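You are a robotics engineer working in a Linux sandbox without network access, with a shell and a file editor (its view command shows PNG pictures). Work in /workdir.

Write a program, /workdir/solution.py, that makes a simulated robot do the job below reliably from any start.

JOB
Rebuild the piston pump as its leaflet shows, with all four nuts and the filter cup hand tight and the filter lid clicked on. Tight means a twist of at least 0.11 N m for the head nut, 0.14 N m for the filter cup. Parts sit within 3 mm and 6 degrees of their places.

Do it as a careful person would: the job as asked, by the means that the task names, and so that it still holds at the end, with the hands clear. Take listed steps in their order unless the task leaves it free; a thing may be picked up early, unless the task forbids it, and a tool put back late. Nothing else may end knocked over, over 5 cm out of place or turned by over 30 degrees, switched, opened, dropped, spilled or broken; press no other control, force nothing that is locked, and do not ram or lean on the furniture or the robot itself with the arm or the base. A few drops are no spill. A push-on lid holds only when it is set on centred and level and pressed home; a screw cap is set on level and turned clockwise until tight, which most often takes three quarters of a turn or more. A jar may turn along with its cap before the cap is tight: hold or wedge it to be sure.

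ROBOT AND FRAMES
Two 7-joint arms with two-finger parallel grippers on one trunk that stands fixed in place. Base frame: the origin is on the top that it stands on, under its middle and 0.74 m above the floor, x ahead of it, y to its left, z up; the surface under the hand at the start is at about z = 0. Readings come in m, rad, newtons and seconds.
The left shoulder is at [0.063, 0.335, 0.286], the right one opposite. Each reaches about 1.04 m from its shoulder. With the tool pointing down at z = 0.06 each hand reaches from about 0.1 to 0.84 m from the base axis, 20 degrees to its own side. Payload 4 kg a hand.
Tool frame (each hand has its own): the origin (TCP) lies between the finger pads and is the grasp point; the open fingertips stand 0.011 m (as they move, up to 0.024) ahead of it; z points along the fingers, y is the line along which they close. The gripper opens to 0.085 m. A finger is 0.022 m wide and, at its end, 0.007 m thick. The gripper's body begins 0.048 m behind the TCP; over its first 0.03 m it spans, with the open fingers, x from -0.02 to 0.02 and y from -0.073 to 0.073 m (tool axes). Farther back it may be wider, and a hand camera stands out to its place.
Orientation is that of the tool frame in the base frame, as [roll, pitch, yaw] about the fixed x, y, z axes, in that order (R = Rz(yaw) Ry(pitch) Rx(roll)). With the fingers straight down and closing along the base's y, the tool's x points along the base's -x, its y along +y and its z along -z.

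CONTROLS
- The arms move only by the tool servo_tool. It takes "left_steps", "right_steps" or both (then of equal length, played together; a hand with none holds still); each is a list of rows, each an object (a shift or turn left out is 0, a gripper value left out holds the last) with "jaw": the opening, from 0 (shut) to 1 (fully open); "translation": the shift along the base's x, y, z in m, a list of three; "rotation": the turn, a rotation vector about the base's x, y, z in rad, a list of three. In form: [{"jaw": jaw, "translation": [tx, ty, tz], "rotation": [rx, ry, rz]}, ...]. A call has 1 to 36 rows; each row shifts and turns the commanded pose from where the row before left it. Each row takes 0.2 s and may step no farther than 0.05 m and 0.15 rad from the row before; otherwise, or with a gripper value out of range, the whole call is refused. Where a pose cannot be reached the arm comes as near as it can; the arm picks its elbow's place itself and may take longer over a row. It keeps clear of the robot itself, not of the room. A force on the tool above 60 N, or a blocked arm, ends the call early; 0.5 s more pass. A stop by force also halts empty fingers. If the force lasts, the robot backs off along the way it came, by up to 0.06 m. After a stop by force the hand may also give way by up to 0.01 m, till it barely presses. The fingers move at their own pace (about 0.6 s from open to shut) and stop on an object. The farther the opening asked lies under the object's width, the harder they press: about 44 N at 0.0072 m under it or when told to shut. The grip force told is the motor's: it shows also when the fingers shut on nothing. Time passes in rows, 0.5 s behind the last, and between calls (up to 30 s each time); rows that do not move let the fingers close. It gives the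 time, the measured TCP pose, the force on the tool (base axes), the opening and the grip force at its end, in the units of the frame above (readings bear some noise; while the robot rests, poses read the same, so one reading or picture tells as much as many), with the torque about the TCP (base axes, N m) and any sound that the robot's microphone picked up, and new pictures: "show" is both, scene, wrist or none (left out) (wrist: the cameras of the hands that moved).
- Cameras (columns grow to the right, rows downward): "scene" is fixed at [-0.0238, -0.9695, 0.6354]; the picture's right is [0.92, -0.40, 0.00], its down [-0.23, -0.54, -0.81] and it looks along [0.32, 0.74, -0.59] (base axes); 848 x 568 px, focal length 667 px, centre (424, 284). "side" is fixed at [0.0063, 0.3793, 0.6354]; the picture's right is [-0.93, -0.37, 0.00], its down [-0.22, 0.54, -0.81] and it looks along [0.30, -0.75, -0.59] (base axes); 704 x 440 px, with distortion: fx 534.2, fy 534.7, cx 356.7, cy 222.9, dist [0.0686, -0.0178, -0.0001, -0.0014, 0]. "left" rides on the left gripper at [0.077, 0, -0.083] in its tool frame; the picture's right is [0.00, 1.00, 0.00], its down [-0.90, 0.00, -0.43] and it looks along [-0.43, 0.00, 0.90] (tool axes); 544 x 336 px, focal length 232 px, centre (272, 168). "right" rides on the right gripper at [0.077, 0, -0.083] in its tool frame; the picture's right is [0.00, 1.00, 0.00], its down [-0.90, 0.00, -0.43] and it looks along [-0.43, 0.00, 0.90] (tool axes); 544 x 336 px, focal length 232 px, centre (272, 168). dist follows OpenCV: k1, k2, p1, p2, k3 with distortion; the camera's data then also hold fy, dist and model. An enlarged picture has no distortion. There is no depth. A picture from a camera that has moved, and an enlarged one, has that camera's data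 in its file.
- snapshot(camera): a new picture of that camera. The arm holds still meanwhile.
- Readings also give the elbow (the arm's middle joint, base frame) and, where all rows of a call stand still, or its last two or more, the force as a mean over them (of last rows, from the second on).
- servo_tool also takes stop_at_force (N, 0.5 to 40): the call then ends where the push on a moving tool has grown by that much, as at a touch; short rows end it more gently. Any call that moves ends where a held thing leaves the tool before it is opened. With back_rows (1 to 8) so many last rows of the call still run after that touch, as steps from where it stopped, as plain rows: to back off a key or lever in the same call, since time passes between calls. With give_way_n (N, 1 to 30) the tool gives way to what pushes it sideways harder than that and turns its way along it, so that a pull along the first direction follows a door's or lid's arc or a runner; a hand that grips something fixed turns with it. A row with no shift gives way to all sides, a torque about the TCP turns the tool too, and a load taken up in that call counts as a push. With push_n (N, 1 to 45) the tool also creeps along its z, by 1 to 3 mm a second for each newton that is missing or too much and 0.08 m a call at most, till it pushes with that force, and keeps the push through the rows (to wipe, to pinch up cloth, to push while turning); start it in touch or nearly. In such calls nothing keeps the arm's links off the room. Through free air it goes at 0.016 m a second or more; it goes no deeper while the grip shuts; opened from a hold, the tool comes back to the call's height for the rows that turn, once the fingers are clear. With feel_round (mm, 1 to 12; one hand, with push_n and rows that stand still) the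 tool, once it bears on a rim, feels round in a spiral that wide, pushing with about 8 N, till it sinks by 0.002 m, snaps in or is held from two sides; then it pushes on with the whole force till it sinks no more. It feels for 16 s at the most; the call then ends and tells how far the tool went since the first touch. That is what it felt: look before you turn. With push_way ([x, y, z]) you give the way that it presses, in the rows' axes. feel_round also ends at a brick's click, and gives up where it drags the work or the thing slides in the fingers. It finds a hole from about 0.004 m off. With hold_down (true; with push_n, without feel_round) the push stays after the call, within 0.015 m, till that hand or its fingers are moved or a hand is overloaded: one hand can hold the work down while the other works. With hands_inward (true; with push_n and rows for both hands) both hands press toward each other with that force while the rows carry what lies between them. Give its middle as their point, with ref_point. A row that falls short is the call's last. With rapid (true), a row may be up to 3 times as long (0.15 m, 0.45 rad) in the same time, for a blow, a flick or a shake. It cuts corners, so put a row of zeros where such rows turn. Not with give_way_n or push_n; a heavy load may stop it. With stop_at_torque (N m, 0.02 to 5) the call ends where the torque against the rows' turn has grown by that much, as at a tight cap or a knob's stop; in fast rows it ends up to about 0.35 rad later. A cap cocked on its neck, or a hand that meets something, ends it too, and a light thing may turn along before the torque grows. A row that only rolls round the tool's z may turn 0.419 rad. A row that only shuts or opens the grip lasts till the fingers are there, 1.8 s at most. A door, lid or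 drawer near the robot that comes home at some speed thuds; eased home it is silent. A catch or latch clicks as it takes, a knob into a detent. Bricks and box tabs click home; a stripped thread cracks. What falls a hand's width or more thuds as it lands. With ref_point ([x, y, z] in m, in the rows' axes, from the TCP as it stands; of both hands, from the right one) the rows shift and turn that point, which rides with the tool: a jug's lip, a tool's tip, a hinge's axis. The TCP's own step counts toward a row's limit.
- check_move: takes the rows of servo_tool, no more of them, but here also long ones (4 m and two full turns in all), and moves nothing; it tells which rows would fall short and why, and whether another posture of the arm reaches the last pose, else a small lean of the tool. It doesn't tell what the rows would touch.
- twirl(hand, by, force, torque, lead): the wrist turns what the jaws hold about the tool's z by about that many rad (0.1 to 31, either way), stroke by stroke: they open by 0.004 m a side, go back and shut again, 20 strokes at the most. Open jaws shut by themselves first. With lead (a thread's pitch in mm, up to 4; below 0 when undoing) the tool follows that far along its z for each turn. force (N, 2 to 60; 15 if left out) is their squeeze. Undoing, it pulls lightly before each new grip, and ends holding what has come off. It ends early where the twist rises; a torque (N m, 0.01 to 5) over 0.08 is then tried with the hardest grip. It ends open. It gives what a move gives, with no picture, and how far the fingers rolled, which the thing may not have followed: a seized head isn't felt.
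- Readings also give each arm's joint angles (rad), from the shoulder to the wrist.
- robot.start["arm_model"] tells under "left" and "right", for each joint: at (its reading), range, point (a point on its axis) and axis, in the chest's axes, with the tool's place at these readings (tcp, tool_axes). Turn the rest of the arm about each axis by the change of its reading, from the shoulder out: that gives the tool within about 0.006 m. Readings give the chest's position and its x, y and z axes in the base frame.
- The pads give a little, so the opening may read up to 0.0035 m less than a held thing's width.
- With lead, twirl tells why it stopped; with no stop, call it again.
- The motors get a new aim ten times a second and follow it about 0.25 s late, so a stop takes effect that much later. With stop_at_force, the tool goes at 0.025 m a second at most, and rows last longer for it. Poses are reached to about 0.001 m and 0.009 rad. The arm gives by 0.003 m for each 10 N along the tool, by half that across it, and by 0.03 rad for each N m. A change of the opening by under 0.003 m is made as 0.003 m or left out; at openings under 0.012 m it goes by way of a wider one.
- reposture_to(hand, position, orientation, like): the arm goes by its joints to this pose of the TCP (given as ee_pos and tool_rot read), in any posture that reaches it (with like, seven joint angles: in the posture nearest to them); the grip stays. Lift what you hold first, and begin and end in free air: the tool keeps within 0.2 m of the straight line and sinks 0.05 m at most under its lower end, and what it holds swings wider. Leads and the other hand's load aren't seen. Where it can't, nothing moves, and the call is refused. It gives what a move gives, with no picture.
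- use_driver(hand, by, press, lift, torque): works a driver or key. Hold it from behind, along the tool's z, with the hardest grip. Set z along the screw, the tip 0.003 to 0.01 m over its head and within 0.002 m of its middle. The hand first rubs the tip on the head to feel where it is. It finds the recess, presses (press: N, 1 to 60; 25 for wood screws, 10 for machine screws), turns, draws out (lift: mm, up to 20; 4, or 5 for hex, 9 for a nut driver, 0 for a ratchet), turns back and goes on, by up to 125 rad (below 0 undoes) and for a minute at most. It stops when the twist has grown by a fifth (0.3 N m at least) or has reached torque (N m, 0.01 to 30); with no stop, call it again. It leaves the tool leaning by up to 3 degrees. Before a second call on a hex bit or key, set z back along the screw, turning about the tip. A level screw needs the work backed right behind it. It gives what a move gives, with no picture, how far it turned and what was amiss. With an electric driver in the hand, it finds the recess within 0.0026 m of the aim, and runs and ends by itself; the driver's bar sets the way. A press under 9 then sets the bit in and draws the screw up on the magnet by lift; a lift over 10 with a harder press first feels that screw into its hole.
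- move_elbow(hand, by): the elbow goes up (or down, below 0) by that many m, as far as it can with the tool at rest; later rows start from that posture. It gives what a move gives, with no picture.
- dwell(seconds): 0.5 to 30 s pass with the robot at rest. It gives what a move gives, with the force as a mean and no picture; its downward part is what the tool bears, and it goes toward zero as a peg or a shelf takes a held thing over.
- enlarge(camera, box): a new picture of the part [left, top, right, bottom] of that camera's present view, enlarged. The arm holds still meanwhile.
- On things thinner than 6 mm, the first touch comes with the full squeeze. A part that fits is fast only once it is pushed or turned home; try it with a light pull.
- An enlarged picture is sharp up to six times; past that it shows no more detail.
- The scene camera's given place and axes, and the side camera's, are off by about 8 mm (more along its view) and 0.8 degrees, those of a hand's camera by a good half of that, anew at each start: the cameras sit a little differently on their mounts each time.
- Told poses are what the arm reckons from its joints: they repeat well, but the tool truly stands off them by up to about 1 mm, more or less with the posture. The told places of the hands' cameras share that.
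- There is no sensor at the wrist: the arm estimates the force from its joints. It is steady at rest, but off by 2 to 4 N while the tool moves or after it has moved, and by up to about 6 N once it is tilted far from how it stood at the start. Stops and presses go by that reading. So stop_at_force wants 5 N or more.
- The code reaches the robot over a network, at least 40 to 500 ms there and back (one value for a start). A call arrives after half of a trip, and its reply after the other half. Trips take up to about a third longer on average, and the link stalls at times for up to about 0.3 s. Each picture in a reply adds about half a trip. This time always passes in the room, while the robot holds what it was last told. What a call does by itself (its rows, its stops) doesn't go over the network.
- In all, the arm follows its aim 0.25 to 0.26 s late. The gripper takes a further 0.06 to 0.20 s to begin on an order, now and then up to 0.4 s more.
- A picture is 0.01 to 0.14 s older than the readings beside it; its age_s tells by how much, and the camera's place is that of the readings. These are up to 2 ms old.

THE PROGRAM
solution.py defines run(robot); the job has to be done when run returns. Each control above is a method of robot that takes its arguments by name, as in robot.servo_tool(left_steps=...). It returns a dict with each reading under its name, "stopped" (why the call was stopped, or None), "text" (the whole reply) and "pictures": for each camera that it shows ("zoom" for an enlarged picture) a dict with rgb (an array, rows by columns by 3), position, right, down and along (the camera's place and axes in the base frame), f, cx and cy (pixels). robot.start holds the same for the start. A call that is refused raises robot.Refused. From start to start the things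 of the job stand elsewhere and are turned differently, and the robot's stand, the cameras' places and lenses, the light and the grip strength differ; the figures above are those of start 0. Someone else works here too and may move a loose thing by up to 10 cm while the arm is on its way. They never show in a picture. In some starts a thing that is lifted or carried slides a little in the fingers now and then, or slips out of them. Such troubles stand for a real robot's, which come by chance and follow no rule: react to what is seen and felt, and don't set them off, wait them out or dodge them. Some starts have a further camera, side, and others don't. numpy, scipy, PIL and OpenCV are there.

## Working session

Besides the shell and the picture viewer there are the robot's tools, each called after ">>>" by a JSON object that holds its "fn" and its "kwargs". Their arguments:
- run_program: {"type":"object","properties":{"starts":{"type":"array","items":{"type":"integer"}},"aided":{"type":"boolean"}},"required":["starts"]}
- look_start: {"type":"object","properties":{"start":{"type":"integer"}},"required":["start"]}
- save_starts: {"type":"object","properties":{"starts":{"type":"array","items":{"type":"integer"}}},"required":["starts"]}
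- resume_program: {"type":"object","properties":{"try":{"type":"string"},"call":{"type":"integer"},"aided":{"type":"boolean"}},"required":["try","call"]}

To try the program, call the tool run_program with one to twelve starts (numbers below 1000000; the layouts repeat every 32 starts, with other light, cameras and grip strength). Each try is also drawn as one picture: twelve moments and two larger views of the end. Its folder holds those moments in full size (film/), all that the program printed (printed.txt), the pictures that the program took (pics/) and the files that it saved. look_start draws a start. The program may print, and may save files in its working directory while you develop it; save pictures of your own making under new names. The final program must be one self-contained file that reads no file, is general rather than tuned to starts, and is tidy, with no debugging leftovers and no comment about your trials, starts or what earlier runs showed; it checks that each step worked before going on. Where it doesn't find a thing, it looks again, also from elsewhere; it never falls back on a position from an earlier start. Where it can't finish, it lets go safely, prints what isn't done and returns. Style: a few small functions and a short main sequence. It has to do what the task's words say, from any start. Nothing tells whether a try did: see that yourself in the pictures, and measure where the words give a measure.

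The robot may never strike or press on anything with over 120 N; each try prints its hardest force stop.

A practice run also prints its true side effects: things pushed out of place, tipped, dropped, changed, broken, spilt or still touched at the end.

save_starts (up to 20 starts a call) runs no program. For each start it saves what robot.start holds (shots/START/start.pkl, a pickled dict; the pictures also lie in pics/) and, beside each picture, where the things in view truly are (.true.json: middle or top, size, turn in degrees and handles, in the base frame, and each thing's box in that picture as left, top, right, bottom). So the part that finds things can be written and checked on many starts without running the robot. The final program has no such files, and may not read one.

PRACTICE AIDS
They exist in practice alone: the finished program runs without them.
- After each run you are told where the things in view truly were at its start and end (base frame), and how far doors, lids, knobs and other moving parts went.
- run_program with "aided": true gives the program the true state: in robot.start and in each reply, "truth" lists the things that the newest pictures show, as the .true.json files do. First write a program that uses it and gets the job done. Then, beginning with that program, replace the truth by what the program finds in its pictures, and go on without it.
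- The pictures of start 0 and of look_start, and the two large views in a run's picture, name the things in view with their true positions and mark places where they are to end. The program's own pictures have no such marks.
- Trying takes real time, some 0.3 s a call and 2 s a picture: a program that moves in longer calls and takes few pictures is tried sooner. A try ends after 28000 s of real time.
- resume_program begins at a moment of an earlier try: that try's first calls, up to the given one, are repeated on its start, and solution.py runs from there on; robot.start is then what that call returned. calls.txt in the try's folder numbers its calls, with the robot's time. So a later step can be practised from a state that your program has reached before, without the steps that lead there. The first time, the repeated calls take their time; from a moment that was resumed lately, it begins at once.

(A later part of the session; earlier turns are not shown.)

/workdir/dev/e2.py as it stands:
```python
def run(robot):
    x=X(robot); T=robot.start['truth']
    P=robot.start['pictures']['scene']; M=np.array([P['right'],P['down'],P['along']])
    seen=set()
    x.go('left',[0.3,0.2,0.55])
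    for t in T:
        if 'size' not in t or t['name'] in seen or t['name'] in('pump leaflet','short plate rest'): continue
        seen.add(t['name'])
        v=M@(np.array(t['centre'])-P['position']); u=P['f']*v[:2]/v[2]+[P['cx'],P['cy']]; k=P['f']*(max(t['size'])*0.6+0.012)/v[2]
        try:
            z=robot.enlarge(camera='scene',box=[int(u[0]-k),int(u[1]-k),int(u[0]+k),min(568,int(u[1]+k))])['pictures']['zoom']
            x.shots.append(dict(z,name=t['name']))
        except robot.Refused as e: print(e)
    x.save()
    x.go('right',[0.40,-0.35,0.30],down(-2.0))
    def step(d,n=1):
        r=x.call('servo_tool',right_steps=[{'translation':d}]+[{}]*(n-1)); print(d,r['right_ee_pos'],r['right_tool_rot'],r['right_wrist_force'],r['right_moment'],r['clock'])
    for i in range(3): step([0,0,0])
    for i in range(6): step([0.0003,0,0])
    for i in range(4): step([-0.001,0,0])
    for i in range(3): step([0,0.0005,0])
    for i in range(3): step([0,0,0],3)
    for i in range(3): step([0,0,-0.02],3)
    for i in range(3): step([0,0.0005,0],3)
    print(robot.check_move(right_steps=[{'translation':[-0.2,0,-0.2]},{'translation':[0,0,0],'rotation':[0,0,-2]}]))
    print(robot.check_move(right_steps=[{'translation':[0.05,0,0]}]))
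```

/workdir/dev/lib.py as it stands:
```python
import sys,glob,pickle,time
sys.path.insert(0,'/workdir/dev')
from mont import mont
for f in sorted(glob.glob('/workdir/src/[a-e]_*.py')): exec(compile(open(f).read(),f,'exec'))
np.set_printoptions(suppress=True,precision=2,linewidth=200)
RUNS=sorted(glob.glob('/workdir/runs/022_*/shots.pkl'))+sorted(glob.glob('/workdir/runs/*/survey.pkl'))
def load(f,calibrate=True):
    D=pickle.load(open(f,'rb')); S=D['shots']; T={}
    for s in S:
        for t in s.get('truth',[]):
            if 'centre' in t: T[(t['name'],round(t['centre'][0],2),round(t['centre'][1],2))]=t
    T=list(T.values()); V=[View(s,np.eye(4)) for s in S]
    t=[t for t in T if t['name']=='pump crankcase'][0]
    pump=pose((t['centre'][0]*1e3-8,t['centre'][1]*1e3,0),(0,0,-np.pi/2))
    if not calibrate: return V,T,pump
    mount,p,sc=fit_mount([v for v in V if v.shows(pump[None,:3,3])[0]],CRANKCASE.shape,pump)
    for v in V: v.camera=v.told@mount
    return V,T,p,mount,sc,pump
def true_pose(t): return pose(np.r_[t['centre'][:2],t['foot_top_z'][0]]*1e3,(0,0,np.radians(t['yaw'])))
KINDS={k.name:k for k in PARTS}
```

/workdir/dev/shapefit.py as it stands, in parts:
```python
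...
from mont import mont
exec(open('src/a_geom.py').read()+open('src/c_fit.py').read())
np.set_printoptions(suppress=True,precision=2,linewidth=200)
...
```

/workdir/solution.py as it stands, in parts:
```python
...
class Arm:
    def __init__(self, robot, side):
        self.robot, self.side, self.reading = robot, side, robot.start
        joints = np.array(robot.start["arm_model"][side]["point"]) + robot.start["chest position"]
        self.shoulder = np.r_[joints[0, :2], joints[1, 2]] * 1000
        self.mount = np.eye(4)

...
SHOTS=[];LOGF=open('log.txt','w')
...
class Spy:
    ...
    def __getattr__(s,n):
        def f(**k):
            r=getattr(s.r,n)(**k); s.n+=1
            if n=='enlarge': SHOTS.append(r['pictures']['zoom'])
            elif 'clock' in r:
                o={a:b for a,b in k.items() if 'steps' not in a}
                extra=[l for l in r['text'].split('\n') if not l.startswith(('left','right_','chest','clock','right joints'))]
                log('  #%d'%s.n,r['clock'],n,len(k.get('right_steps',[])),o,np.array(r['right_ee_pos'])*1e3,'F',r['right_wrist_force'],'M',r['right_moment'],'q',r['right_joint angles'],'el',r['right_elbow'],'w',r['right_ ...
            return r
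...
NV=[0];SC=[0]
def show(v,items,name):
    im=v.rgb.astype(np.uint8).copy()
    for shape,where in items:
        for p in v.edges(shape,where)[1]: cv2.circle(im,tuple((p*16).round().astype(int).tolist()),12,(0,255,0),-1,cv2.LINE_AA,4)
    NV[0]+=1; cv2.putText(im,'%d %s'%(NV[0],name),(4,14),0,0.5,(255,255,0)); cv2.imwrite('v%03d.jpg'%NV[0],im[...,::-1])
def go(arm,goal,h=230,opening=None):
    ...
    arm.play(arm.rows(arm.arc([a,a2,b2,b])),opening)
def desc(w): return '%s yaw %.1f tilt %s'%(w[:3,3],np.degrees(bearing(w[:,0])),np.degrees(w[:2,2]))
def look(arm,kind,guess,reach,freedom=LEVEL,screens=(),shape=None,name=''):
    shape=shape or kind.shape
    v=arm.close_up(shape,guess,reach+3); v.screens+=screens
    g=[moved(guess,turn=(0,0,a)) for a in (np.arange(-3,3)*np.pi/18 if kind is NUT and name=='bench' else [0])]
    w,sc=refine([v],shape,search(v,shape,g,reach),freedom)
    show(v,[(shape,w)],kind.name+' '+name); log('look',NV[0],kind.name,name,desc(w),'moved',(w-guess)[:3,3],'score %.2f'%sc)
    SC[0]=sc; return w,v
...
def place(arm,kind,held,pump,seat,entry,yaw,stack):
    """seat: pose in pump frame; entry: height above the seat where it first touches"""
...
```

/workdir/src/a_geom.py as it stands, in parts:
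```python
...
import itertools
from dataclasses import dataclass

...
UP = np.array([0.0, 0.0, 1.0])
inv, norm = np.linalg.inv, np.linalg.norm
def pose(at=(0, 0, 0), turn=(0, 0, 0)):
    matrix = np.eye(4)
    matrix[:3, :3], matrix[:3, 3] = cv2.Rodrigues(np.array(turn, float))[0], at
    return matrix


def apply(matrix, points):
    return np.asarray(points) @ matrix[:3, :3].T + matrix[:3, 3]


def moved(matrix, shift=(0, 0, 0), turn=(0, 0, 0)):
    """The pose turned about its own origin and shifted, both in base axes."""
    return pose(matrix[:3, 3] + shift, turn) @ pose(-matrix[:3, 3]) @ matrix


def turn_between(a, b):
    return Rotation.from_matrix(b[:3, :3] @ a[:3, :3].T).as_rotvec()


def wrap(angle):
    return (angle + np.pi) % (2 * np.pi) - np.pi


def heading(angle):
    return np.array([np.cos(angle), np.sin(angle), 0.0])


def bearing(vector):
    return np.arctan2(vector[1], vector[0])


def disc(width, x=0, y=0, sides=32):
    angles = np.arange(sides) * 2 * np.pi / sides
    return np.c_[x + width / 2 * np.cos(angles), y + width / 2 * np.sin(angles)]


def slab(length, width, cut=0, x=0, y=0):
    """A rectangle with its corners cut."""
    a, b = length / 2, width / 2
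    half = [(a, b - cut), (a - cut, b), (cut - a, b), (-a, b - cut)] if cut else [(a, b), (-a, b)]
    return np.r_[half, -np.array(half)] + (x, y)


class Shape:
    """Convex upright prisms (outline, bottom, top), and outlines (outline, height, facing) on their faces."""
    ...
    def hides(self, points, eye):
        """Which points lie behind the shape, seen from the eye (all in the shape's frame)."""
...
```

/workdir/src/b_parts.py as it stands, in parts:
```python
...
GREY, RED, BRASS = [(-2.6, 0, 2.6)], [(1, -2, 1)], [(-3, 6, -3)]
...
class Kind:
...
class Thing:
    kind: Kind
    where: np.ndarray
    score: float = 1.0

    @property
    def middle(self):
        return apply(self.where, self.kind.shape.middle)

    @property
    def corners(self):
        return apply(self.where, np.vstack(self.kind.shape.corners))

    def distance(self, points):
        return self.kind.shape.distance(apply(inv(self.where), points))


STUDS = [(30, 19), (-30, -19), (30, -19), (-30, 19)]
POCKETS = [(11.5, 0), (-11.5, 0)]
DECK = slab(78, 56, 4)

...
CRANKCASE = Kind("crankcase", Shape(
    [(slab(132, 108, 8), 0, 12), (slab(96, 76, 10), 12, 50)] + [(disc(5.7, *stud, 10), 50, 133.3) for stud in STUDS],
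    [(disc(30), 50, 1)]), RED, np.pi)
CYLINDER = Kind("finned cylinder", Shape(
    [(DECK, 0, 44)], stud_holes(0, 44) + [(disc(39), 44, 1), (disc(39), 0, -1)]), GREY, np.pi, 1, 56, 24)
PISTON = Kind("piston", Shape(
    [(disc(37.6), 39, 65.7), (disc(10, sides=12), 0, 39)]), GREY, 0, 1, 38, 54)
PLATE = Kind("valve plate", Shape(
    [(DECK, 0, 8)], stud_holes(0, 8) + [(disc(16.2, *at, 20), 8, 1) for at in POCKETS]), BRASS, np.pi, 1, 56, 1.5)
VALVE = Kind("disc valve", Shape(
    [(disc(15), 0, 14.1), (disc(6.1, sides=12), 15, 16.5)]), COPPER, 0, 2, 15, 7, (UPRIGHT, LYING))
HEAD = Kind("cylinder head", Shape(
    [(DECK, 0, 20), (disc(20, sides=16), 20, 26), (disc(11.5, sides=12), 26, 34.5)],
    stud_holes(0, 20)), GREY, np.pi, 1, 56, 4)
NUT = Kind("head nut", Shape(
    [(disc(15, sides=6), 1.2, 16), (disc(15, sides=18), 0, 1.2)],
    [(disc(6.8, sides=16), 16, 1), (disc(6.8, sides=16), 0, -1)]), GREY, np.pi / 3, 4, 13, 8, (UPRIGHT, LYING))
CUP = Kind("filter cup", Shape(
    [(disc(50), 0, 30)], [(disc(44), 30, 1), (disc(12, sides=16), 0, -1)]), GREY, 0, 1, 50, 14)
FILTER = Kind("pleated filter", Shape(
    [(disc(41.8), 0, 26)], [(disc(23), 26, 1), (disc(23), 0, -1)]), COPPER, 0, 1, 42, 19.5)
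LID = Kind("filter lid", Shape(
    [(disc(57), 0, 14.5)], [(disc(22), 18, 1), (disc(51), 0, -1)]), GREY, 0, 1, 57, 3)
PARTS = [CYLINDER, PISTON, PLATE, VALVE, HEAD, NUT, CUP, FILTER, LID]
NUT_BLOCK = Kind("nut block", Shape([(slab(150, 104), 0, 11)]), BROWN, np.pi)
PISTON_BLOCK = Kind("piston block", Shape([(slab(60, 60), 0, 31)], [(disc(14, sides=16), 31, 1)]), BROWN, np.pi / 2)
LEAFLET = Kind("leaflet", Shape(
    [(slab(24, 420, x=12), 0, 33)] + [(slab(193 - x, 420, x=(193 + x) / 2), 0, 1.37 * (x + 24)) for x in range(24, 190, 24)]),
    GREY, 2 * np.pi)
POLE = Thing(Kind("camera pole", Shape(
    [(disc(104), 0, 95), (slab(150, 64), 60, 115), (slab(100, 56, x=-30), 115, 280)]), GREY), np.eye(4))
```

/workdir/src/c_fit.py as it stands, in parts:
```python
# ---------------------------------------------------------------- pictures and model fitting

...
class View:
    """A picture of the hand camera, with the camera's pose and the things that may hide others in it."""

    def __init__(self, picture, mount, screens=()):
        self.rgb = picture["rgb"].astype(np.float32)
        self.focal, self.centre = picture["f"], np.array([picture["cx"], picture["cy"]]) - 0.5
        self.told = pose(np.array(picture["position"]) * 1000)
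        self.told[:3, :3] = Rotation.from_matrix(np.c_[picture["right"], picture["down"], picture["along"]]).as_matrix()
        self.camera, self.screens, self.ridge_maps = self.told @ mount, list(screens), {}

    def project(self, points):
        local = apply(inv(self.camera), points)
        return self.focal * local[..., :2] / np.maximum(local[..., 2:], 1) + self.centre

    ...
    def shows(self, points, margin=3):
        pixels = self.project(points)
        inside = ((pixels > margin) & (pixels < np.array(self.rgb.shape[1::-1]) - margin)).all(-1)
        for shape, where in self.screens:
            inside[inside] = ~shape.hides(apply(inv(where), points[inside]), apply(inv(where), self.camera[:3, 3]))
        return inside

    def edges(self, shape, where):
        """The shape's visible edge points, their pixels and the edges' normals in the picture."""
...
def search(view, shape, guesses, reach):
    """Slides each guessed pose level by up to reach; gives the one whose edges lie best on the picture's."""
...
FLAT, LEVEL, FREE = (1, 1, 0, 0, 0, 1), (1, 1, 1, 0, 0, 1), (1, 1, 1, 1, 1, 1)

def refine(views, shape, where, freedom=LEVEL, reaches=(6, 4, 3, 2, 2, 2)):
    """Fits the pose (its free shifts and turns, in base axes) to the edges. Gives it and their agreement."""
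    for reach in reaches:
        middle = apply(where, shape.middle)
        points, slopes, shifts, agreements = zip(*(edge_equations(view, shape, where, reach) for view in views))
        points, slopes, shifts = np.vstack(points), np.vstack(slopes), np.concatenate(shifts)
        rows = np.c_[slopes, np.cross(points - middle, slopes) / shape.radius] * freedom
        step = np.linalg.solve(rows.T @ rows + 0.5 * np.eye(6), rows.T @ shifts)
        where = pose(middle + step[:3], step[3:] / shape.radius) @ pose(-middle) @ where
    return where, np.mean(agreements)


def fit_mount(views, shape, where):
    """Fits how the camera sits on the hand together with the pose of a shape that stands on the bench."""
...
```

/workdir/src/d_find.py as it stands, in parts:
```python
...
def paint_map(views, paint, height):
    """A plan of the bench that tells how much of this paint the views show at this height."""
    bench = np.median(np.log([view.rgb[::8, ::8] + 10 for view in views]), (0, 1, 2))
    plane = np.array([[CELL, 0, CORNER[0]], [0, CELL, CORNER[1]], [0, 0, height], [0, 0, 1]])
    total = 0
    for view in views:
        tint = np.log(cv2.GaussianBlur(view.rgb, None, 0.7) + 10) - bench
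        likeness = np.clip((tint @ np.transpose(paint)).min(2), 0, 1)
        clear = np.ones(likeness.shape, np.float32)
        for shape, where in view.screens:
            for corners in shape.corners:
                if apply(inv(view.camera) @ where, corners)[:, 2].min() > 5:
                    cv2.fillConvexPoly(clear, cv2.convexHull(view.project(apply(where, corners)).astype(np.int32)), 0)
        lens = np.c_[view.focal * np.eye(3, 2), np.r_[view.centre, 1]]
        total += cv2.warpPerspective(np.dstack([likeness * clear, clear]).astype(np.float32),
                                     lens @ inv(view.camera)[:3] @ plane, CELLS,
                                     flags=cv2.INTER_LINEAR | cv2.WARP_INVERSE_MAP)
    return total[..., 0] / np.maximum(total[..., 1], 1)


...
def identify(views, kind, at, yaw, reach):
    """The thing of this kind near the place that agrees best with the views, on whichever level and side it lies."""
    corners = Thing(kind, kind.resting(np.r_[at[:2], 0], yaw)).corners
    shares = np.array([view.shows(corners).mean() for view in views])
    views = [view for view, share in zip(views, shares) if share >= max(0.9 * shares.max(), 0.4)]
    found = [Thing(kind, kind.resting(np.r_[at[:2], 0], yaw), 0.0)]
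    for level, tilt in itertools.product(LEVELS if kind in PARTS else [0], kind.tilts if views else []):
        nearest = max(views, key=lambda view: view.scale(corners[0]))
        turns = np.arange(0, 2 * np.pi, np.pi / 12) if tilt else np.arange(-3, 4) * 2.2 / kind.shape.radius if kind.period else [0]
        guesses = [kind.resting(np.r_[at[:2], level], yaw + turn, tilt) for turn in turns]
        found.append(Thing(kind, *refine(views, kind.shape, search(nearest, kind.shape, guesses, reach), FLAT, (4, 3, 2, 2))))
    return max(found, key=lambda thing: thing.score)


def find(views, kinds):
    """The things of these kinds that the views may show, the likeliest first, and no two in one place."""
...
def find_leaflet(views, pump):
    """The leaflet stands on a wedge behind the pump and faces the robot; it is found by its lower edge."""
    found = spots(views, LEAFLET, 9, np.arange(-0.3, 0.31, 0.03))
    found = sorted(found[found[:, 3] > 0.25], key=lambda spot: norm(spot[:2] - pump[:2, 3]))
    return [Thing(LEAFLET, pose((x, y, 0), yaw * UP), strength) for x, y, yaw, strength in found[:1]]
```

```bash
cd /workdir; python - <<'E'
s=open('src/b_parts.py').read()
s=s.replace('''[(slab(24, 420, x=12), 0, 33)] + [(slab(193 - x, 420, x=(193 + x) / 2), 0, 1.37 * (x + 24)) for x in range(24, 190, 24)]),''',
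'''[(slab(24, 420, x=12), 0, 16)] + [(slab(193 - x, 420, x=(193 + x) / 2), 0, 1.37 * (x + 12)) for x in range(12, 190, 24)]),''')
s=s.replace('''[(DECK, 0, 20), (disc(20, sides=16), 20, 26), (disc(11.5, sides=12), 26, 34.5)],''','''[(DECK, 0, 20), (disc(20, sides=16), 20, 26), (disc(11.5, sides=12), 26, 34.5)],''')
s=s.replace('''    def distance(self, points):
        return self.kind.shape.distance(apply(inv(self.where), points))
''','''    @property
    def yaw(self):
        return bearing(self.where[:, 0])

    def distance(self, points):
        return self.kind.shape.distance(apply(inv(self.where), points))

    def add(self, part):
        """Takes a part that now sits on this thing into its shape."""
        on = inv(self.where) @ part.where
        own, new = self.kind.shape, part.kind.shape
        solids = [(outline @ on[:2, :2].T + on[:2, 3], low + on[2, 3], top + on[2, 3]) for outline, low, top in new.solids]
        marks = [(outline @ on[:2, :2].T + on[:2, 3], height + on[2, 3], facing) for outline, height, facing in new.marks]
        self.kind = replace(self.kind, shape=Shape(own.solids + solids, own.marks + marks))
''')
open('src/b_parts.py','w').write(s)
s=open('src/a_geom.py').read()
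s=s.replace("from dataclasses import dataclass","from dataclasses import dataclass, replace")
open('src/a_geom.py','w').write(s)
s=open('src/d_find.py').read()
s=s.replace("found = sorted(found[found[:, 3] > 0.25], key","found = sorted(found[(found[:, 3] > 0.2) & (found[:, 0] > pump[0, 3])], key")
s=s.replace("found.append(Thing(kind, *refine(views, kind.shape, search(nearest, kind.shape, guesses, reach), FLAT, (4, 3, 2, 2))))","found.append(Thing(kind, *refine(views, kind.shape, search(nearest, kind.shape, guesses, reach), FLAT)))")
open('src/d_find.py','w').write(s)
s=open('src/c_fit.py').read()
s=s.replace("reaches=(6, 4, 3, 2, 2, 2)","reaches=(6, 4, 3, 2, 2)")
open('src/c_fit.py','w').write(s)
E
cat > src/e_arm.py <<'E'
# ---------------------------------------------------------------- the arm

OPEN, WRIST = 85, 309.5
NEAREST, FARTHEST = 250, 712     # the wrist's reach from the shoulder
CAMERA = pose((76.8, 0, -82.6), (0, -0.445, 0)) @ pose(turn=(0, 0, np.pi / 2))
PICTURE = np.array([544, 336])


class Trouble(Exception):
    """A step did not work."""


def hand_pose(at, yaw, lean=0.0):
    """Fingers down, the camera on the side that yaw points to, and the fingers leant towards that side."""
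    return pose(at, (0, 0, yaw)) @ pose(turn=(np.pi, 0, 0)) @ pose(turn=(0, lean, 0))


def yaw_of(tool):
    return np.arctan2(tool[0, 1], -tool[1, 1])


def fingertip(width):
    """How far ahead of the TCP the fingertips stand at this opening."""
    return 24 - 13 * (max(width, 0) / OPEN) ** 2.6


def fingers(width):
    tip = fingertip(width)
    return Shape([(slab(22.5, 8.5, y=side * (width / 2 + 4)), tip - 40, tip) for side in (1, -1)]
                 + [(slab(40, 30, y=side * (width / 2 + 16)), -78, tip - 38) for side in (1, -1)])


def hand_points(width):
    """Points all over the fingers, the gripper's body, the camera and the wrist, in the tool frame."""
    body = Shape([(slab(40, 100), -78, -48), (slab(46, 50, x=80), -112, -66), (slab(60, 30, x=50), -150, -112)]
                 + [(disc(96, sides=10), z - 50, z) for z in range(-110, -300, -50)])
    return np.vstack([fingers(width).edges, body.edges])[:, :3]


class Arm:
    def __init__(self, robot, side):
        self.robot, self.side, self.reading = robot, side, robot.start
        joints = np.array(robot.start["arm_model"][side]["point"]) + robot.start["chest position"]
        self.shoulder = np.r_[joints[0, :2], joints[1, 2]] * 1000
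        self.lens = {key: robot.start["pictures"][side][key] for key in ("f", "cx", "cy")}
        self.mount = np.eye(4)

    def call(self, control, **arguments):
        self.reading = getattr(self.robot, control)(**arguments)
        return self.reading

    @property
    def tool(self):
        turn = Rotation.from_euler("xyz", self.reading[self.side + "_tool_rot"]).as_rotvec()
        return pose(np.array(self.reading[self.side + "_ee_pos"]) * 1000, turn)

    @property
    def width(self):
        return self.reading[self.side + "_gripper_width"] * 1000

    @property
    def twist(self):
        """The torque with which the work resists a clockwise turn."""
        return self.reading[self.side + "_moment"][2]

    def holds(self, width):
        return abs(self.width - width) < 3.5 and self.reading[self.side + "_grasp_force"] > 6

    def rows(self, path):
        return [{"translation": ((b - a)[:3, 3] / 1000).tolist(), "rotation": turn_between(a, b).tolist()}
                for a, b in zip([self.tool] + path, path)]

    def play(self, rows, opening=None, **options):
        """Runs the rows. Tells whether they ran to their end."""
        if opening is not None:
            rows[0]["jaw"] = float(np.clip(opening / OPEN, 0, 1))
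        return not any(self.call("servo_tool", **{self.side + "_steps": rows[k:k + 36]}, **options)["stopped"]
                       for k in range(0, len(rows), 36))

    def shift(self, by, turn=(0, 0, 0), step=30, swing=0.12, **options):
        count = int(max(norm(by) / step, norm(turn) / swing)) + 1
        return self.play([{"translation": (np.array(by) / 1000 / count).tolist(),
                           "rotation": (np.array(turn) / count).tolist()} for _ in range(count)], **options)

    def glide(self, goal, start=None, **options):
        start = self.tool if start is None else start
        return self.shift((goal - start)[:3, 3], turn_between(start, goal), **options)

    def grip(self, opening):
        self.play([{}, {}], opening)

    def polar(self, tool):
        """The wrist's distance and bearing from the shoulder, the TCP's height, the hand's roll and its lean."""
        out = apply(tool, (0, 0, -WRIST)) - self.shoulder
        return np.array([norm(out[:2]), bearing(out), tool[2, 3], wrap(yaw_of(tool) - bearing(out)),
                         np.arctan2(tool[2, 0], -tool[2, 2])])

    def station(self):
        """The present pose in polar form, with the roll counted as the last joint stands."""
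        here, joint = self.polar(self.tool), self.reading[self.side + "_joint angles"][6]
        here[3] = joint + wrap(here[3] - joint)
        return here

    def from_polar(self, radius, way, height, roll, lean):
        tool = hand_pose((0, 0, height), way + roll, lean)
        tool[:2, 3] = (self.shoulder + radius * heading(way) + WRIST * tool[:3, 2])[:2]
        return tool

    def raised(self, station, height):
        """The station at this height or above, drawn in as far as the arm's reach needs."""
        height = max(height, station[2])
        rise = height + WRIST * np.cos(station[4]) - self.shoulder[2]
        return np.r_[min(station[0], np.sqrt(FARTHEST ** 2 - rise ** 2)), station[1], height, station[3:]]

    def arc(self, stations):
        """Poses a row apart through these polar stations. Such a path swings round the arm's own base."""
        path = []
        for a, b in zip(stations, stations[1:]):
            radius, way, height, _, lean = np.abs(b - a)
            length = np.hypot(np.hypot(radius, way * max(a[0], b[0])), height) + WRIST * (lean + way * max(
                abs(np.sin(a[4])), abs(np.sin(b[4]))))
            count = int(np.ceil(max(length / 46, (abs((b - a)[[1, 3]].sum()) + lean) / 0.14) - 0.02))
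            path += [self.from_polar(*(a + (b - a) * (k + 1) / count)) for k in range(count)]
        return path

    def swing(self, *stations, **options):
        return self.play(self.rows(self.arc([self.station(), *map(np.array, stations)])) or [{}], **options)

    def strain(self, tool):
        """How awkward the pose is for the arm; 100 or more where it is out of reach."""
        span = norm(apply(tool, (0, 0, -WRIST)) - self.shoulder)
        _, way, _, roll, lean = self.polar(tool)
        margin = min(span - NEAREST, FARTHEST - span, 100 * (2.85 - abs(roll)), 300 * (2.1 - abs(way)))
        return 100 * (margin < 0) + max(20 - margin, 0) / 4 + abs(roll) / 4 + 30 * abs(lean)

    def reaches(self, station):
        path = self.arc([self.station(), station])
        rows = self.rows(path[::-1 - len(path) // 30][::-1]) or [{}]
        return "would fall short" not in self.robot.check_move(**{self.side + "_steps": rows})["text"]

    def picture(self, box):
        """Enlarges this box of the hand camera's view, at most six times."""
        half = np.clip((np.array(box[2:]) - box[:2]) / 2, PICTURE / 12, PICTURE / 2)
        middle = np.clip((np.array(box[2:]) + box[:2]) / 2, half, PICTURE - half)
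        reply = self.robot.enlarge(camera=self.side, box=np.r_[middle - half, middle + half].round().astype(int).tolist())
        view = View(reply["pictures"]["zoom"], self.mount)
        view.tool = view.told @ inv(CAMERA)
        view.screens.append(Thing(Kind("fingers", fingers(self.width), GREY), view.tool))
        return view

    def close_up(self, points, margin):
        points = apply(inv(self.tool @ CAMERA @ self.mount), points)
        scale = self.lens["f"] / np.maximum(points[:, 2:], 20)
        pixels = points[:, :2] * scale + (self.lens["cx"], self.lens["cy"])
        return self.picture(np.r_[(pixels - margin * scale).min(0), (pixels + margin * scale).max(0)])


E
python - <<'E'
s=open('/workdir/src/c_fit.py').read()
s=s.replace('''        for shape, where in self.screens:
            inside[inside] = ~shape.hides(apply(inv(where), points[inside]), apply(inv(where), self.camera[:3, 3]))
''','''        for screen in self.screens:
            own = inv(screen.where)
            inside[inside] = ~screen.kind.shape.hides(apply(own, points[inside]), apply(own, self.camera[:3, 3]))
''').replace("def __init__(self, picture, mount, screens=()):","def __init__(self, picture, mount):").replace("list(screens), {}","[], {}")
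open('/workdir/src/c_fit.py','w').write(s)
s=open('/workdir/src/d_find.py').read()
s=s.replace('''        for shape, where in view.screens:
            for corners in shape.corners:
                if apply(inv(view.camera) @ where, corners)[:, 2].min() > 5:
                    cv2.fillConvexPoly(clear, cv2.convexHull(view.project(apply(where, corners)).astype(np.int32)), 0)
''','''        for corners in (apply(screen.where, solid) for screen in view.screens for solid in screen.kind.shape.corners):
            if apply(inv(view.camera), corners)[:, 2].min() > 5:
                cv2.fillConvexPoly(clear, cv2.convexHull(view.project(corners).astype(np.int32)), 0)
''')
open('/workdir/src/d_find.py','w').write(s)
E
cat > src/f_job.py <<'E'
# ---------------------------------------------------------------- the bench

# Polar stations (wrist distance, bearing, lean) from which the hand camera sees the whole bench.
SURVEY = [(290, -1.55, 0), (300, -0.9, 0), (370, -0.72, 0.33), (370, -0.2, 0.3), (300, -0.25, 0), (300, 0.4, 0),
          (363, 0.33, 0.33), (345, 0.8, 0.47), (389, 1.28, 0.3), (300, 1.05, 0), (270, 1.72, 0)]
WIDE = (136, 32, 408, 200)
HOVER = 60


class Bench:
    """What the robot knows of the pump and the things round it, and how the hand moves among them."""

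    def __init__(self, arm):
        self.arm, self.pump, self.things, self.surveys = arm, Thing(CRANKCASE, None), [], 0
        self.load = None        # the thing in the fingers, with its pose in the tool frame
        self.calibrated = False

    def survey(self):
        """Looks the whole bench over, each time from other places than the last."""
        for _ in range(4):
            turn, height = ((0, 400), (-0.22, 370), (0.2, 385))[self.surveys % 3]
            self.surveys += 1
            views = self.sweep(turn, height)
            if self.find_pump(views) and (self.calibrated or self.calibrate(views)):
                fixed = find_leaflet(views, self.pump.where)
                for view in views:
                    view.screens += fixed + [self.pump, POLE]
                self.things = fixed + find(views, PARTS) + find(views, [NUT_BLOCK]) + find(views, [PISTON_BLOCK])
                return
        raise Trouble("the crankcase was not found")

    def sweep(self, turn, height):
        arm, views = self.arm, []
        arm.swing(arm.raised(arm.station(), height))
        for radius, way, lean in SURVEY[::1 if arm.station()[1] < 0 else -1]:
            arm.swing((radius, min(way + turn, 1.72), height, 0, lean))
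            views.append(arm.picture(WIDE))
        return views

    def find_pump(self, views):
        found = [thing for thing in find(views, [self.pump.kind]) if thing.score > 0.3]
        if found:
            turn = 0 if self.pump.where is None else round(wrap(self.pump.yaw - found[0].yaw) / np.pi) * np.pi
            self.pump.where = moved(found[0].where, turn=turn * UP)
        return bool(found)

    def calibrate(self, views):
        """Finds how the camera sits on the hand, from views of the crankcase all round."""
        arm, pump = self.arm, self.pump
        views[:] = views + []
        for roll, height in ((2.0, 250), (0, 190), (-2.0, 250)):
            goal = arm.polar(hand_pose(pump.where[:3, 3] + height * UP, bearing(pump.middle - arm.shoulder) + roll))
            arm.swing(arm.raised(goal, arm.tool[2, 3]), goal)
            views.append(arm.picture((136, 52, 408, 220)))
        showing = [view for view in views if view.shows(pump.where[None, :3, 3])[0]]
        mount, where, _ = fit_mount(showing, pump.kind.shape, pump.where)
        self.calibrated = all(refine([view], pump.kind.shape, where, FLAT, (2,))[1] > 0.3 for view in views[-3:])
        if self.calibrated:
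            arm.mount, pump.where = mount, where
            for view in views:
                view.camera = view.told @ mount
        return self.calibrated

    def best(self, kind):
        """The likeliest thing of this kind. Those far from the pump may belong to another kit."""
        def rank(thing):
            return thing.score - max(norm(thing.middle[:2] - self.pump.middle[:2]) - 330, 0) / 600
        found = [thing for thing in self.things if thing.kind is kind and rank(thing) > 0.33]
        return max(found, key=rank, default=None)

    def gaps(self, points, but=None):
        """How far the points keep from the bench's top and from each thing near them."""
        low, high = points.min(0), points.max(0)
        things = [thing for thing in self.things + [self.pump, POLE] if thing is not but
                  and (thing.score > 0.45 or thing.kind is LEAFLET)
                  and norm(np.clip(thing.middle, low, high) - thing.middle) < thing.kind.shape.radius + 25]
        return np.array([low[2]] + [thing.distance(points) for thing in things])

    def travel(self, goal, opening=None):
        """Moves to the pose over everything in the way, and comes down to it feeling for what isn't known."""
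        arm = self.arm
        points = hand_points(max(arm.width, opening or 0))
        if self.load:
            points = np.r_[points, self.load.corners]
        for height in range(int(self.pump.corners[:, 2].max() + points[:, 2].max()) + 18, 400, 30):
            ends = arm.raised(arm.station(), height), arm.raised(arm.polar(goal), height)
            if all(self.gaps(apply(tool, points)).min() > 15 for tool in arm.arc(ends)):
                break
        arrived = arm.swing(*ends, opening=opening)
        if arrived and ends[1][2] > goal[2, 3] + 5:
            arrived = arm.swing(arm.polar(goal), stop_at_force=14)
        self.check_load()
        if not arrived or norm((goal - arm.tool)[:3, 3]) > 12:
            raise Trouble("the hand's way was blocked")

    def check_load(self):
        if self.load and not self.arm.holds(self.load.kind.width):
            name, self.load = self.load.kind.name, None
            raise Trouble(f"the {name} left the fingers")

    def look(self, thing, reach, screens=(), spins=(0,)):
        """Takes a close picture of a thing that should be about there, and fits it anew."""
        view = self.arm.close_up(thing.corners, reach + 3)
        view.screens += screens
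        guesses = [thing.where @ pose(turn=spin * UP) for spin in spins]
        return Thing(thing.kind, *refine([view], thing.kind.shape, search(view, thing.kind.shape, guesses, reach))), view

    def measure_load(self):
        """Looks how the load sits in the fingers. Gives the tool's pose."""
        self.check_load()
        shape = self.load.kind.shape
        seen, view = self.look(Thing(self.load.kind, self.arm.tool @ self.load.where), 5)
        tilted, score = refine([view], shape, seen.where, FREE)
        if score > seen.score + 0.04 and norm(turn_between(seen.where, tilted)[:2]) > 0.02 + 0.5 / shape.radius:
            seen = Thing(seen.kind, tilted, score)
        if seen.score < 0.35:
            raise Trouble(f"the {seen.kind.name} was not seen in the fingers")
        self.load.where = inv(view.tool) @ seen.where
        return view.tool

    def measure_pump(self):
        """Fits the pump's pose from close by. Where it has been moved, finds it again and gives False."""
        arm, pump = self.arm, self.pump
        top = pump.kind.shape.high[2]
        view = arm.close_up(apply(pump.where, [(*corner, z) for corner in DECK for z in (top - 84, top)]), 10)
        view.screens += [Thing(self.load.kind, view.tool @ self.load.where)] if self.load else []
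        where, score = refine([view], pump.kind.shape, search(view, pump.kind.shape, [pump.where], 6))
        if score > 0.4:
            pump.where = where
            return True
        arm.swing(arm.raised(arm.station(), 340))
        if not self.find_pump([arm.picture((70, 0, 474, 250))]):
            self.survey()
        return False


# ---------------------------------------------------------------- picking up

def grasps(thing):
    """Tool poses with the fingers on both sides of an upright thing. A leaning finger holds with its lower corner."""
    kind = thing.kind
    for lean in (0, 0.12, -0.12, 0.22, -0.22, 0.3, -0.3, 0.38, -0.38, 0.46, 0.54, 0.62, 0.7):
        contact = pose((np.clip(-20 * lean, -6, 6), 0, fingertip(kind.width)))
        at = apply(thing.where, (kind.tips + 5 * abs(np.sin(lean))) * UP)
        for spin in np.arange(0, 6.2, kind.period or np.pi / 12):
            yield hand_pose(at, thing.yaw + spin, lean) @ inv(contact)


def choose(bench, tools, opening, but=None, shun=()):
    """Of these tool poses, the one that is easiest for the arm and keeps clearest of other things."""
    arm, points, ranked = bench.arm, hand_points(opening), []
    for tool in tools:
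        cost = arm.strain(tool) + norm(turn_between(arm.tool, tool))
        if cost < 100:
            gaps = bench.gaps(apply(tool, points), but)
            cost += (np.maximum(16 - gaps[1:], 0) ** 2).sum() / 12 + 100 * (gaps.min() < 0.5)
            cost += sum(15 * abs(tool[:3, 1] @ other[:3, 1]) ** 4 for other in shun)
        ranked.append((cost, tool))
    for cost, tool in sorted(ranked, key=lambda entry: entry[0])[:12]:
        if cost < 100 and arm.reaches(arm.polar(tool)):
            return tool


def pick(bench, thing):
    """Hovers over the thing, makes sure of it from close by, and takes it."""
    arm, kind, blocked = bench.arm, thing.kind, []
    opening, view = kind.width + 12, None
    for _ in range(6):
        tool = choose(bench, grasps(thing), opening, thing, blocked)
        if tool is None:
            raise Trouble(f"there is no way to grip the {kind.name}")
        if view is None or norm(turn_between(view.tool, tool)) > 0.6:
            bench.travel(moved(tool, HOVER * UP), opening)
            view = arm.close_up(thing.corners, 13)
            seen = identify([view], kind, thing.middle, thing.yaw, 10)
            if seen.score < 0.45:
                bench.things.remove(thing)
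                raise Trouble(f"the {kind.name} is not where it was seen")
            thing.where = seen.where
            continue
        arm.glide(moved(tool, 25 * UP), view.tool)
        if arm.shift(-25 * UP, step=5, stop_at_force=8) or arm.tool[2, 3] < tool[2, 3] + 1.5:
            arm.grip(kind.width - 8)
            if arm.holds(kind.width):
                spin = wrap(yaw_of(tool) - thing.yaw)
                bench.things.remove(thing)
                bench.load = Thing(kind, inv(tool) @ thing.where @ pose(turn=spin * UP))
                arm.shift(40 * UP, step=15)
                return bench.check_load()
            arm.grip(opening)
        arm.shift(HOVER * UP)
        view, blocked = None, blocked + [tool]
    raise Trouble(f"the {kind.name} could not be gripped")


def fetch(bench, kind):
    if bench.best(kind) is None:
        raise Trouble(f"no {kind.name} was found")
    pick(bench, bench.best(kind))


# ---------------------------------------------------------------- putting together

@dataclass
class Step:
    kind: Kind
    seat: tuple             # where the part's foot ends, in the pump's frame
    entry: float            # the foot's height where it first meets the pump
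    release: float          # and where the fingers let go
    fasten: object = None


def placing_pose(bench, step, height):
    """The tool pose that puts the load's foot over its seat at this height."""
    tools = [bench.pump.where @ pose((*step.seat[:2], height), turn * UP) @ inv(bench.load.where) for turn in (0, np.pi)]
    return min(tools, key=lambda tool: bench.arm.strain(tool) + norm(turn_between(bench.arm.tool, tool)))


def bring(bench, step):
    """Carries the load to the pump and lines it up just over its place."""
    arm, clear = bench.arm, max(bench.pump.kind.shape.high[2] + 16, step.entry + 10)
    for _ in range(4):
        above = placing_pose(bench, step, clear)
        bench.travel(moved(above, -60 * heading(yaw_of(above))))
        tool = bench.measure_load()
        if bench.measure_pump():
            break
    else:
        raise Trouble("the pump was not recognised")
    above = placing_pose(bench, step, clear)
    arm.glide(above, tool)
    arm.glide(placing_pose(bench, step, step.entry + 4), above, stop_at_force=10)
    for _ in range(4):
        tool = bench.measure_load()
        goal = placing_pose(bench, step, step.entry + 4)
        shift, turn = (goal - tool)[:3, 3], turn_between(tool, goal)
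        if norm(shift[:2]) < 0.45 and norm(turn) * step.kind.shape.radius < 0.6:
            break
        arm.shift(0.8 * shift, 0.8 * turn)


def lower(bench, step):
    """Lowers the load into its place, feeling round for the way wherever it catches."""
    arm, overrun = bench.arm, 0 if step.kind is PISTON else 3

    def gap():
        bench.check_load()
        return (inv(bench.pump.where) @ arm.tool @ bench.load.where)[2, 3] - step.release

    for _ in range(4):
        free = arm.shift(-min(gap() + overrun, 8) * UP, step=1, stop_at_force=7)
        if free and gap() > 4:
            free = arm.shift((3 - gap()) * UP, step=5, stop_at_force=12)
        if free and gap() + overrun > 1:
            arm.shift(-(gap() + overrun) * UP, step=1, stop_at_force=7)
        bench.measure_load()
        if gap() < 2:
            return
        arm.play([{}, {}], push_n=9, feel_round=3, push_way=[0, 0, -1])
    raise Trouble(f"the {step.kind.name} does not go into its place")


def seen_in_place(bench, step, height):
    """Draws the hand back and gives the part as it is seen on the pump, if its foot is at this height."""
    arm, kind = bench.arm, step.kind
    arm.shift(HOVER * UP)
    due = bench.pump.where @ pose((*step.seat[:2], height))
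    seen, _ = bench.look(Thing(kind, due), 4, [bench.pump], np.arange(6) * np.pi / 18 if kind is NUT else [0])
    if seen.score < 0.35 or norm((seen.where - due)[:3, 3]) > 2.5:
        raise Trouble(f"the {kind.name} is not seen in its place")
    return seen


def screw_down(bench, step, part):
    """Turns the part clockwise, stroke by stroke, until the twist rises or it pries the fingers apart."""
    arm, kind = bench.arm, step.kind
    pitch, flats = (1.0, np.pi / 3) if kind is NUT else (1.5, 0.01)
    run_in, turned = (step.release - step.seat[2] - 0.8) / pitch * 2 * np.pi, 0
    way, opening = bearing(part.middle - arm.shoulder), kind.width + 8

    def gripping(roll):
        foot = bench.pump.where[2, 3] + max(step.release - turned / (2 * np.pi) * pitch, step.seat[2])
        return np.r_[arm.polar(hand_pose(part.where[:3, 3], 0))[:2], foot + kind.tips + 1 + fingertip(kind.width), roll, 0]

    def first_roll():
        return 2.7 - (way + 2.7 - part.yaw + turned) % flats

    arm.swing(arm.raised(gripping(first_roll()), arm.tool[2, 3]), opening=opening)
    arm.swing(gripping(first_roll()), stop_at_force=12)
    while turned < run_in + 5 * np.pi:
        arm.grip(kind.width - 10)
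        width, roll = arm.width, arm.station()[3]
        if not arm.holds(kind.width):
            raise Trouble(f"the {kind.name} could not be gripped for turning")
        while roll > -2.4:
            turn = min(roll + 2.7, max(run_in - turned, 0.65))
            arm.shift(-turn / (2 * np.pi) * pitch * UP, -turn * UP, swing=0.21, stop_at_torque=0.35)
            turned, roll = turned + roll - arm.station()[3], arm.station()[3]
            if arm.twist > 0.4 or (kind is NUT and arm.width > width + 0.45):
                return arm.grip(opening)
        arm.grip(opening)
        goal = arm.from_polar(*gripping(first_roll()))
        arm.shift((goal - arm.tool)[:3, 3], (first_roll() - arm.station()[3]) * UP, swing=0.21)
    raise Trouble(f"the {kind.name} does not get tight")


def press_home(bench, step, part):
    """Presses on the lid's middle with the shut fingertips until it clicks."""
    arm = bench.arm
    top = apply(part.where, (0, 0, 18))
    bench.travel(hand_pose(top + (fingertip(0) + 12) * UP, yaw_of(arm.tool)), 0)
    for force in (32, 40):
        arm.shift(-30 * UP, step=1.6, stop_at_force=force)
        if "snap" in str(arm.reading.get("heard")):
            return
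        arm.shift(15 * UP, step=5)
    raise Trouble("the lid did not click")


STEPS = ([Step(CYLINDER, (0, 0, 50), 134, 50), Step(PISTON, (0, 0, 24), 55, 42), Step(PLATE, (0, 0, 94), 134, 94)]
         + [Step(VALVE, (*pocket, 98), 102, 98) for pocket in POCKETS] + [Step(HEAD, (0, 0, 102), 134, 102)]
         + [Step(NUT, (*stud, 122), 134, 128, screw_down) for stud in STUDS]
         + [Step(CUP, (0, 0, 128), 137, 133, screw_down), Step(FILTER, (0, 0, 139), 158, 139),
            Step(LID, (0, 0, 153), 158, 154, press_home)])


def install(bench, step):
    if not bench.load:
        fetch(bench, step.kind)
    bring(bench, step)
    lower(bench, step)
    bench.load = None
    bench.arm.grip(step.kind.width + 8)
    if step.fasten:
        step.fasten(bench, step, seen_in_place(bench, step, step.release))
    part = seen_in_place(bench, step, step.seat[2])
    bench.pump.add(Thing(step.kind, moved(bench.pump.where @ pose(step.seat), turn=(part.yaw - bench.pump.yaw) * UP)))


def persevere(bench, step):
    """Does the step. After trouble it looks the bench over and tries again."""
    for _ in range(5):
        try:
            return install(bench, step)
        except Trouble as trouble:
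            print(f"Trying again: {trouble}.")
            if not bench.load:
                bench.arm.grip(OPEN)
                bench.survey()
    install(bench, step)


def park(arm):
    """Swings the idle arm out of the way."""
    here = arm.raised(arm.station(), 390) - (40, 0, 0, 0, 0)
    arm.swing(here, (400, 0.9, 400, here[3], 0))


def run(robot):
    bench, steps = Bench(Arm(robot, "right")), list(STEPS)
    try:
        park(Arm(robot, "left"))
        bench.survey()
        while steps:
            persevere(bench, steps[0])
            steps.pop(0)
    except (Trouble, robot.Refused) as trouble:
        print(f"Stopped: {trouble}. Not done: {', '.join(step.kind.name for step in steps)}.")
    bench.arm.swing(bench.arm.raised(bench.arm.station(), 320))
E
cat > dev/wrap.py <<'E'


# ================= development wrapper
import pickle, time, traceback, os
np.set_printoptions(suppress=True, precision=2, linewidth=220)
LOGF = open('log.txt', 'w'); SHOTS = []; NV = [0]; SPY = [None]
def log(*a): LOGF.write(' '.join(str(x) for x in a) + '\n'); LOGF.flush()
def print(*a): log('PRINT', *a)
class Spy:
    def __init__(s, r): s.r = r; s.start = r.start; s.Refused = r.Refused; s.n = 0; s.truth = []
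    def __getattr__(s, n):
        def f(**k):
            s.n += 1
            try: r = getattr(s.r, n)(**k)
            except s.Refused as e: log('REFUSED', n, e); raise
            if n == 'enlarge':
                s.truth = r.get('truth', []); SHOTS.append(dict(r['pictures']['zoom'], truth=s.truth))
            elif n == 'check_move':
                if 'fall short' in r['text']: log('  #%d' % s.n, 'check', r['text'][:300].replace('\n', ' | '))
            elif 'clock' in r:
                o = {a: b for a, b in k.items() if 'steps' not in a}
                extra = [l for l in r['text'].split('\n') if not l.startswith(('left', 'right_', 'chest', 'clock', 'right joints', 'truth'))]
                log('  #%d' % s.n, r['clock'], n[:5], len(k.get('right_steps', [])), o or '', np.array(r['right_ee_pos']) * 1e3, 'F', r['right_wrist_force'], 'Mz', r['right_moment'][2], 'w', '%.1f' % (r['right_gripper_width'] * 1e3), r['right_grasp_force'], '|q', np.array(r['right_joint angles']), 'el', r['right_elbow'][2], '|', *extra)
            return r
        return f
def show(v, shape, where, name):
    im = v.rgb.astype(np.uint8).copy()
    for p in v.edges(shape, where)[1]: cv2.circle(im, tuple((p * 16).round().astype(int).tolist()), 10, (0, 255, 0), -1, cv2.LINE_AA, 4)
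    NV[0] += 1; cv2.putText(im, '%d %s' % (NV[0], name), (4, 14), 0, 0.5, (255, 255, 0)); cv2.imwrite('v%03d.jpg' % NV[0], im[..., ::-1]); return NV[0]
def desc(w): return '%s yaw %.1f tilt %s' % (w[:3, 3], np.degrees(bearing(w[:, 0])), np.degrees(w[:2, 2]))
_refine = refine
def refine(views, shape, where, freedom=LEVEL, reaches=(6, 4, 3, 2, 2)):
    w, s = _refine(views, shape, where, freedom, reaches)
    caller = __import__('sys')._getframe(1); who = caller.f_code.co_name
    if who in ('look', 'measure_pump', 'measure_load'):
        who = caller.f_back.f_code.co_name if who == 'look' else who + ('(free)' if freedom is FREE else '')
        n = show(views[0], shape, w, who + ' %.2f' % s) if freedom is not FREE else ''
        log(' fit', n, who, desc(w), 'score %.2f' % s)
    return w, s
_identify = identify
def identify(views, kind, at, yaw, reach):
    t = _identify(views, kind, at, yaw, reach)
    if __import__('sys')._getframe(1).f_code.co_name != 'find':
        log(' fit', show(views[0], kind.shape, t.where, kind.name + ' %.2f' % t.score), 'hover', kind.name, desc(t.where), 'moved', t.middle - at, 'score %.2f' % t.score)
    return t
_survey = Bench.survey
def survey(self):
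    a = len(SHOTS); log('SURVEY'); _survey(self)
    pickle.dump(dict(shots=SHOTS[a:], mount=self.arm.mount), open('survey%d.pkl' % self.surveys, 'wb'))
    log(' mount', self.arm.mount[:3, 3], turn_between(np.eye(4), self.arm.mount) * 1e3, 'pump', desc(self.pump.where))
    for k in PARTS + [NUT_BLOCK, PISTON_BLOCK, LEAFLET]:
        log(' found', k.name, *['%.2f@%.0f,%.0f,%.0f%s' % (t.score, *t.middle, '' if t.where[2, 2] > .9 else '(tilted)') for t in self.things if t.kind is k and (t.score > 0.4 or k is LEAFLET)])
Bench.survey = survey
KK = {k.name: k for k in PARTS + [NUT_BLOCK, PISTON_BLOCK, LEAFLET]}
_persevere = persevere
def persevere(bench, step):
    i = [s is step for s in STEPS].index(True); sh = bench.pump.kind.shape
    log('STEP', i, step.kind.name, 'call', SPY[0].n, 'real %.0f' % (time.time() - T0)); del SHOTS[:]
    pickle.dump(dict(step=i, mount=bench.arm.mount, shoulder=bench.arm.shoulder, lens=bench.arm.lens, pump=(sh.solids, sh.marks, bench.pump.where), things=[(t.kind.name, t.where, t.score) for t in bench.things], surveys=bench.surveys), open('state%d.pkl' % i, 'wb'))
    try: return _persevere(bench, step)
    finally:
        if KEEP: pickle.dump(SHOTS, open('shots%d.pkl' % i, 'wb'))
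_run = run; T0 = time.time()
def run(robot):
    SPY[0] = robot = Spy(robot)
    try:
        if not RESUME: return _run(robot)
        S = pickle.loads(RESUME); arm = Arm.__new__(Arm); arm.robot, arm.side, arm.mount, arm.shoulder, arm.lens = robot, 'right', S['mount'], S['shoulder'], S['lens']
        arm.call('dwell', seconds=0.5); bench = Bench(arm); bench.calibrated, bench.surveys = True, S['surveys']
        bench.pump = Thing(replace(CRANKCASE, shape=Shape(*S['pump'][:2])), S['pump'][2]); bench.things = [Thing(KK[n], w, s) for n, w, s in S['things'] if n in KK]
        if 'experiment' in globals(): return experiment(bench, S['step'])
        for step in STEPS[S['step']:LAST]: persevere(bench, step)
    except Exception: log('CRASH', traceback.format_exc())
    finally: log('END real %.0f' % (time.time() - T0))
E
cat > build.py <<'E'
"""build.py [final] [last=N] [resume=path] [extra=file] [keep=1]"""
import sys,glob
o=dict(a.split('=') if '=' in a else (a,1) for a in sys.argv[1:])
s=''.join(open(f).read() for f in sorted(glob.glob('/workdir/src/[a-z]_*.py')))
if 'final' not in o:
    s+='\nRESUME=%r\nLAST=%s\nKEEP=%s\n'%(open(o['resume'],'rb').read() if 'resume' in o else None,o.get('last'),o.get('keep',0))
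    if 'last' in o and 'resume' not in o: s+='del STEPS[LAST:]\n'
    s+=open('/workdir/dev/wrap.py').read()
    if 'extra' in o: s+=open(o['extra']).read()
compile(s,'solution.py','exec'); open('/workdir/solution.py','w').write(s); print(len(s.split('\n')),'lines')
E
python build.py last=6 keep=1; sed -i 's/\[a-e\]_/[a-z]_/' dev/lib.py
```

```text
1048 lines
```

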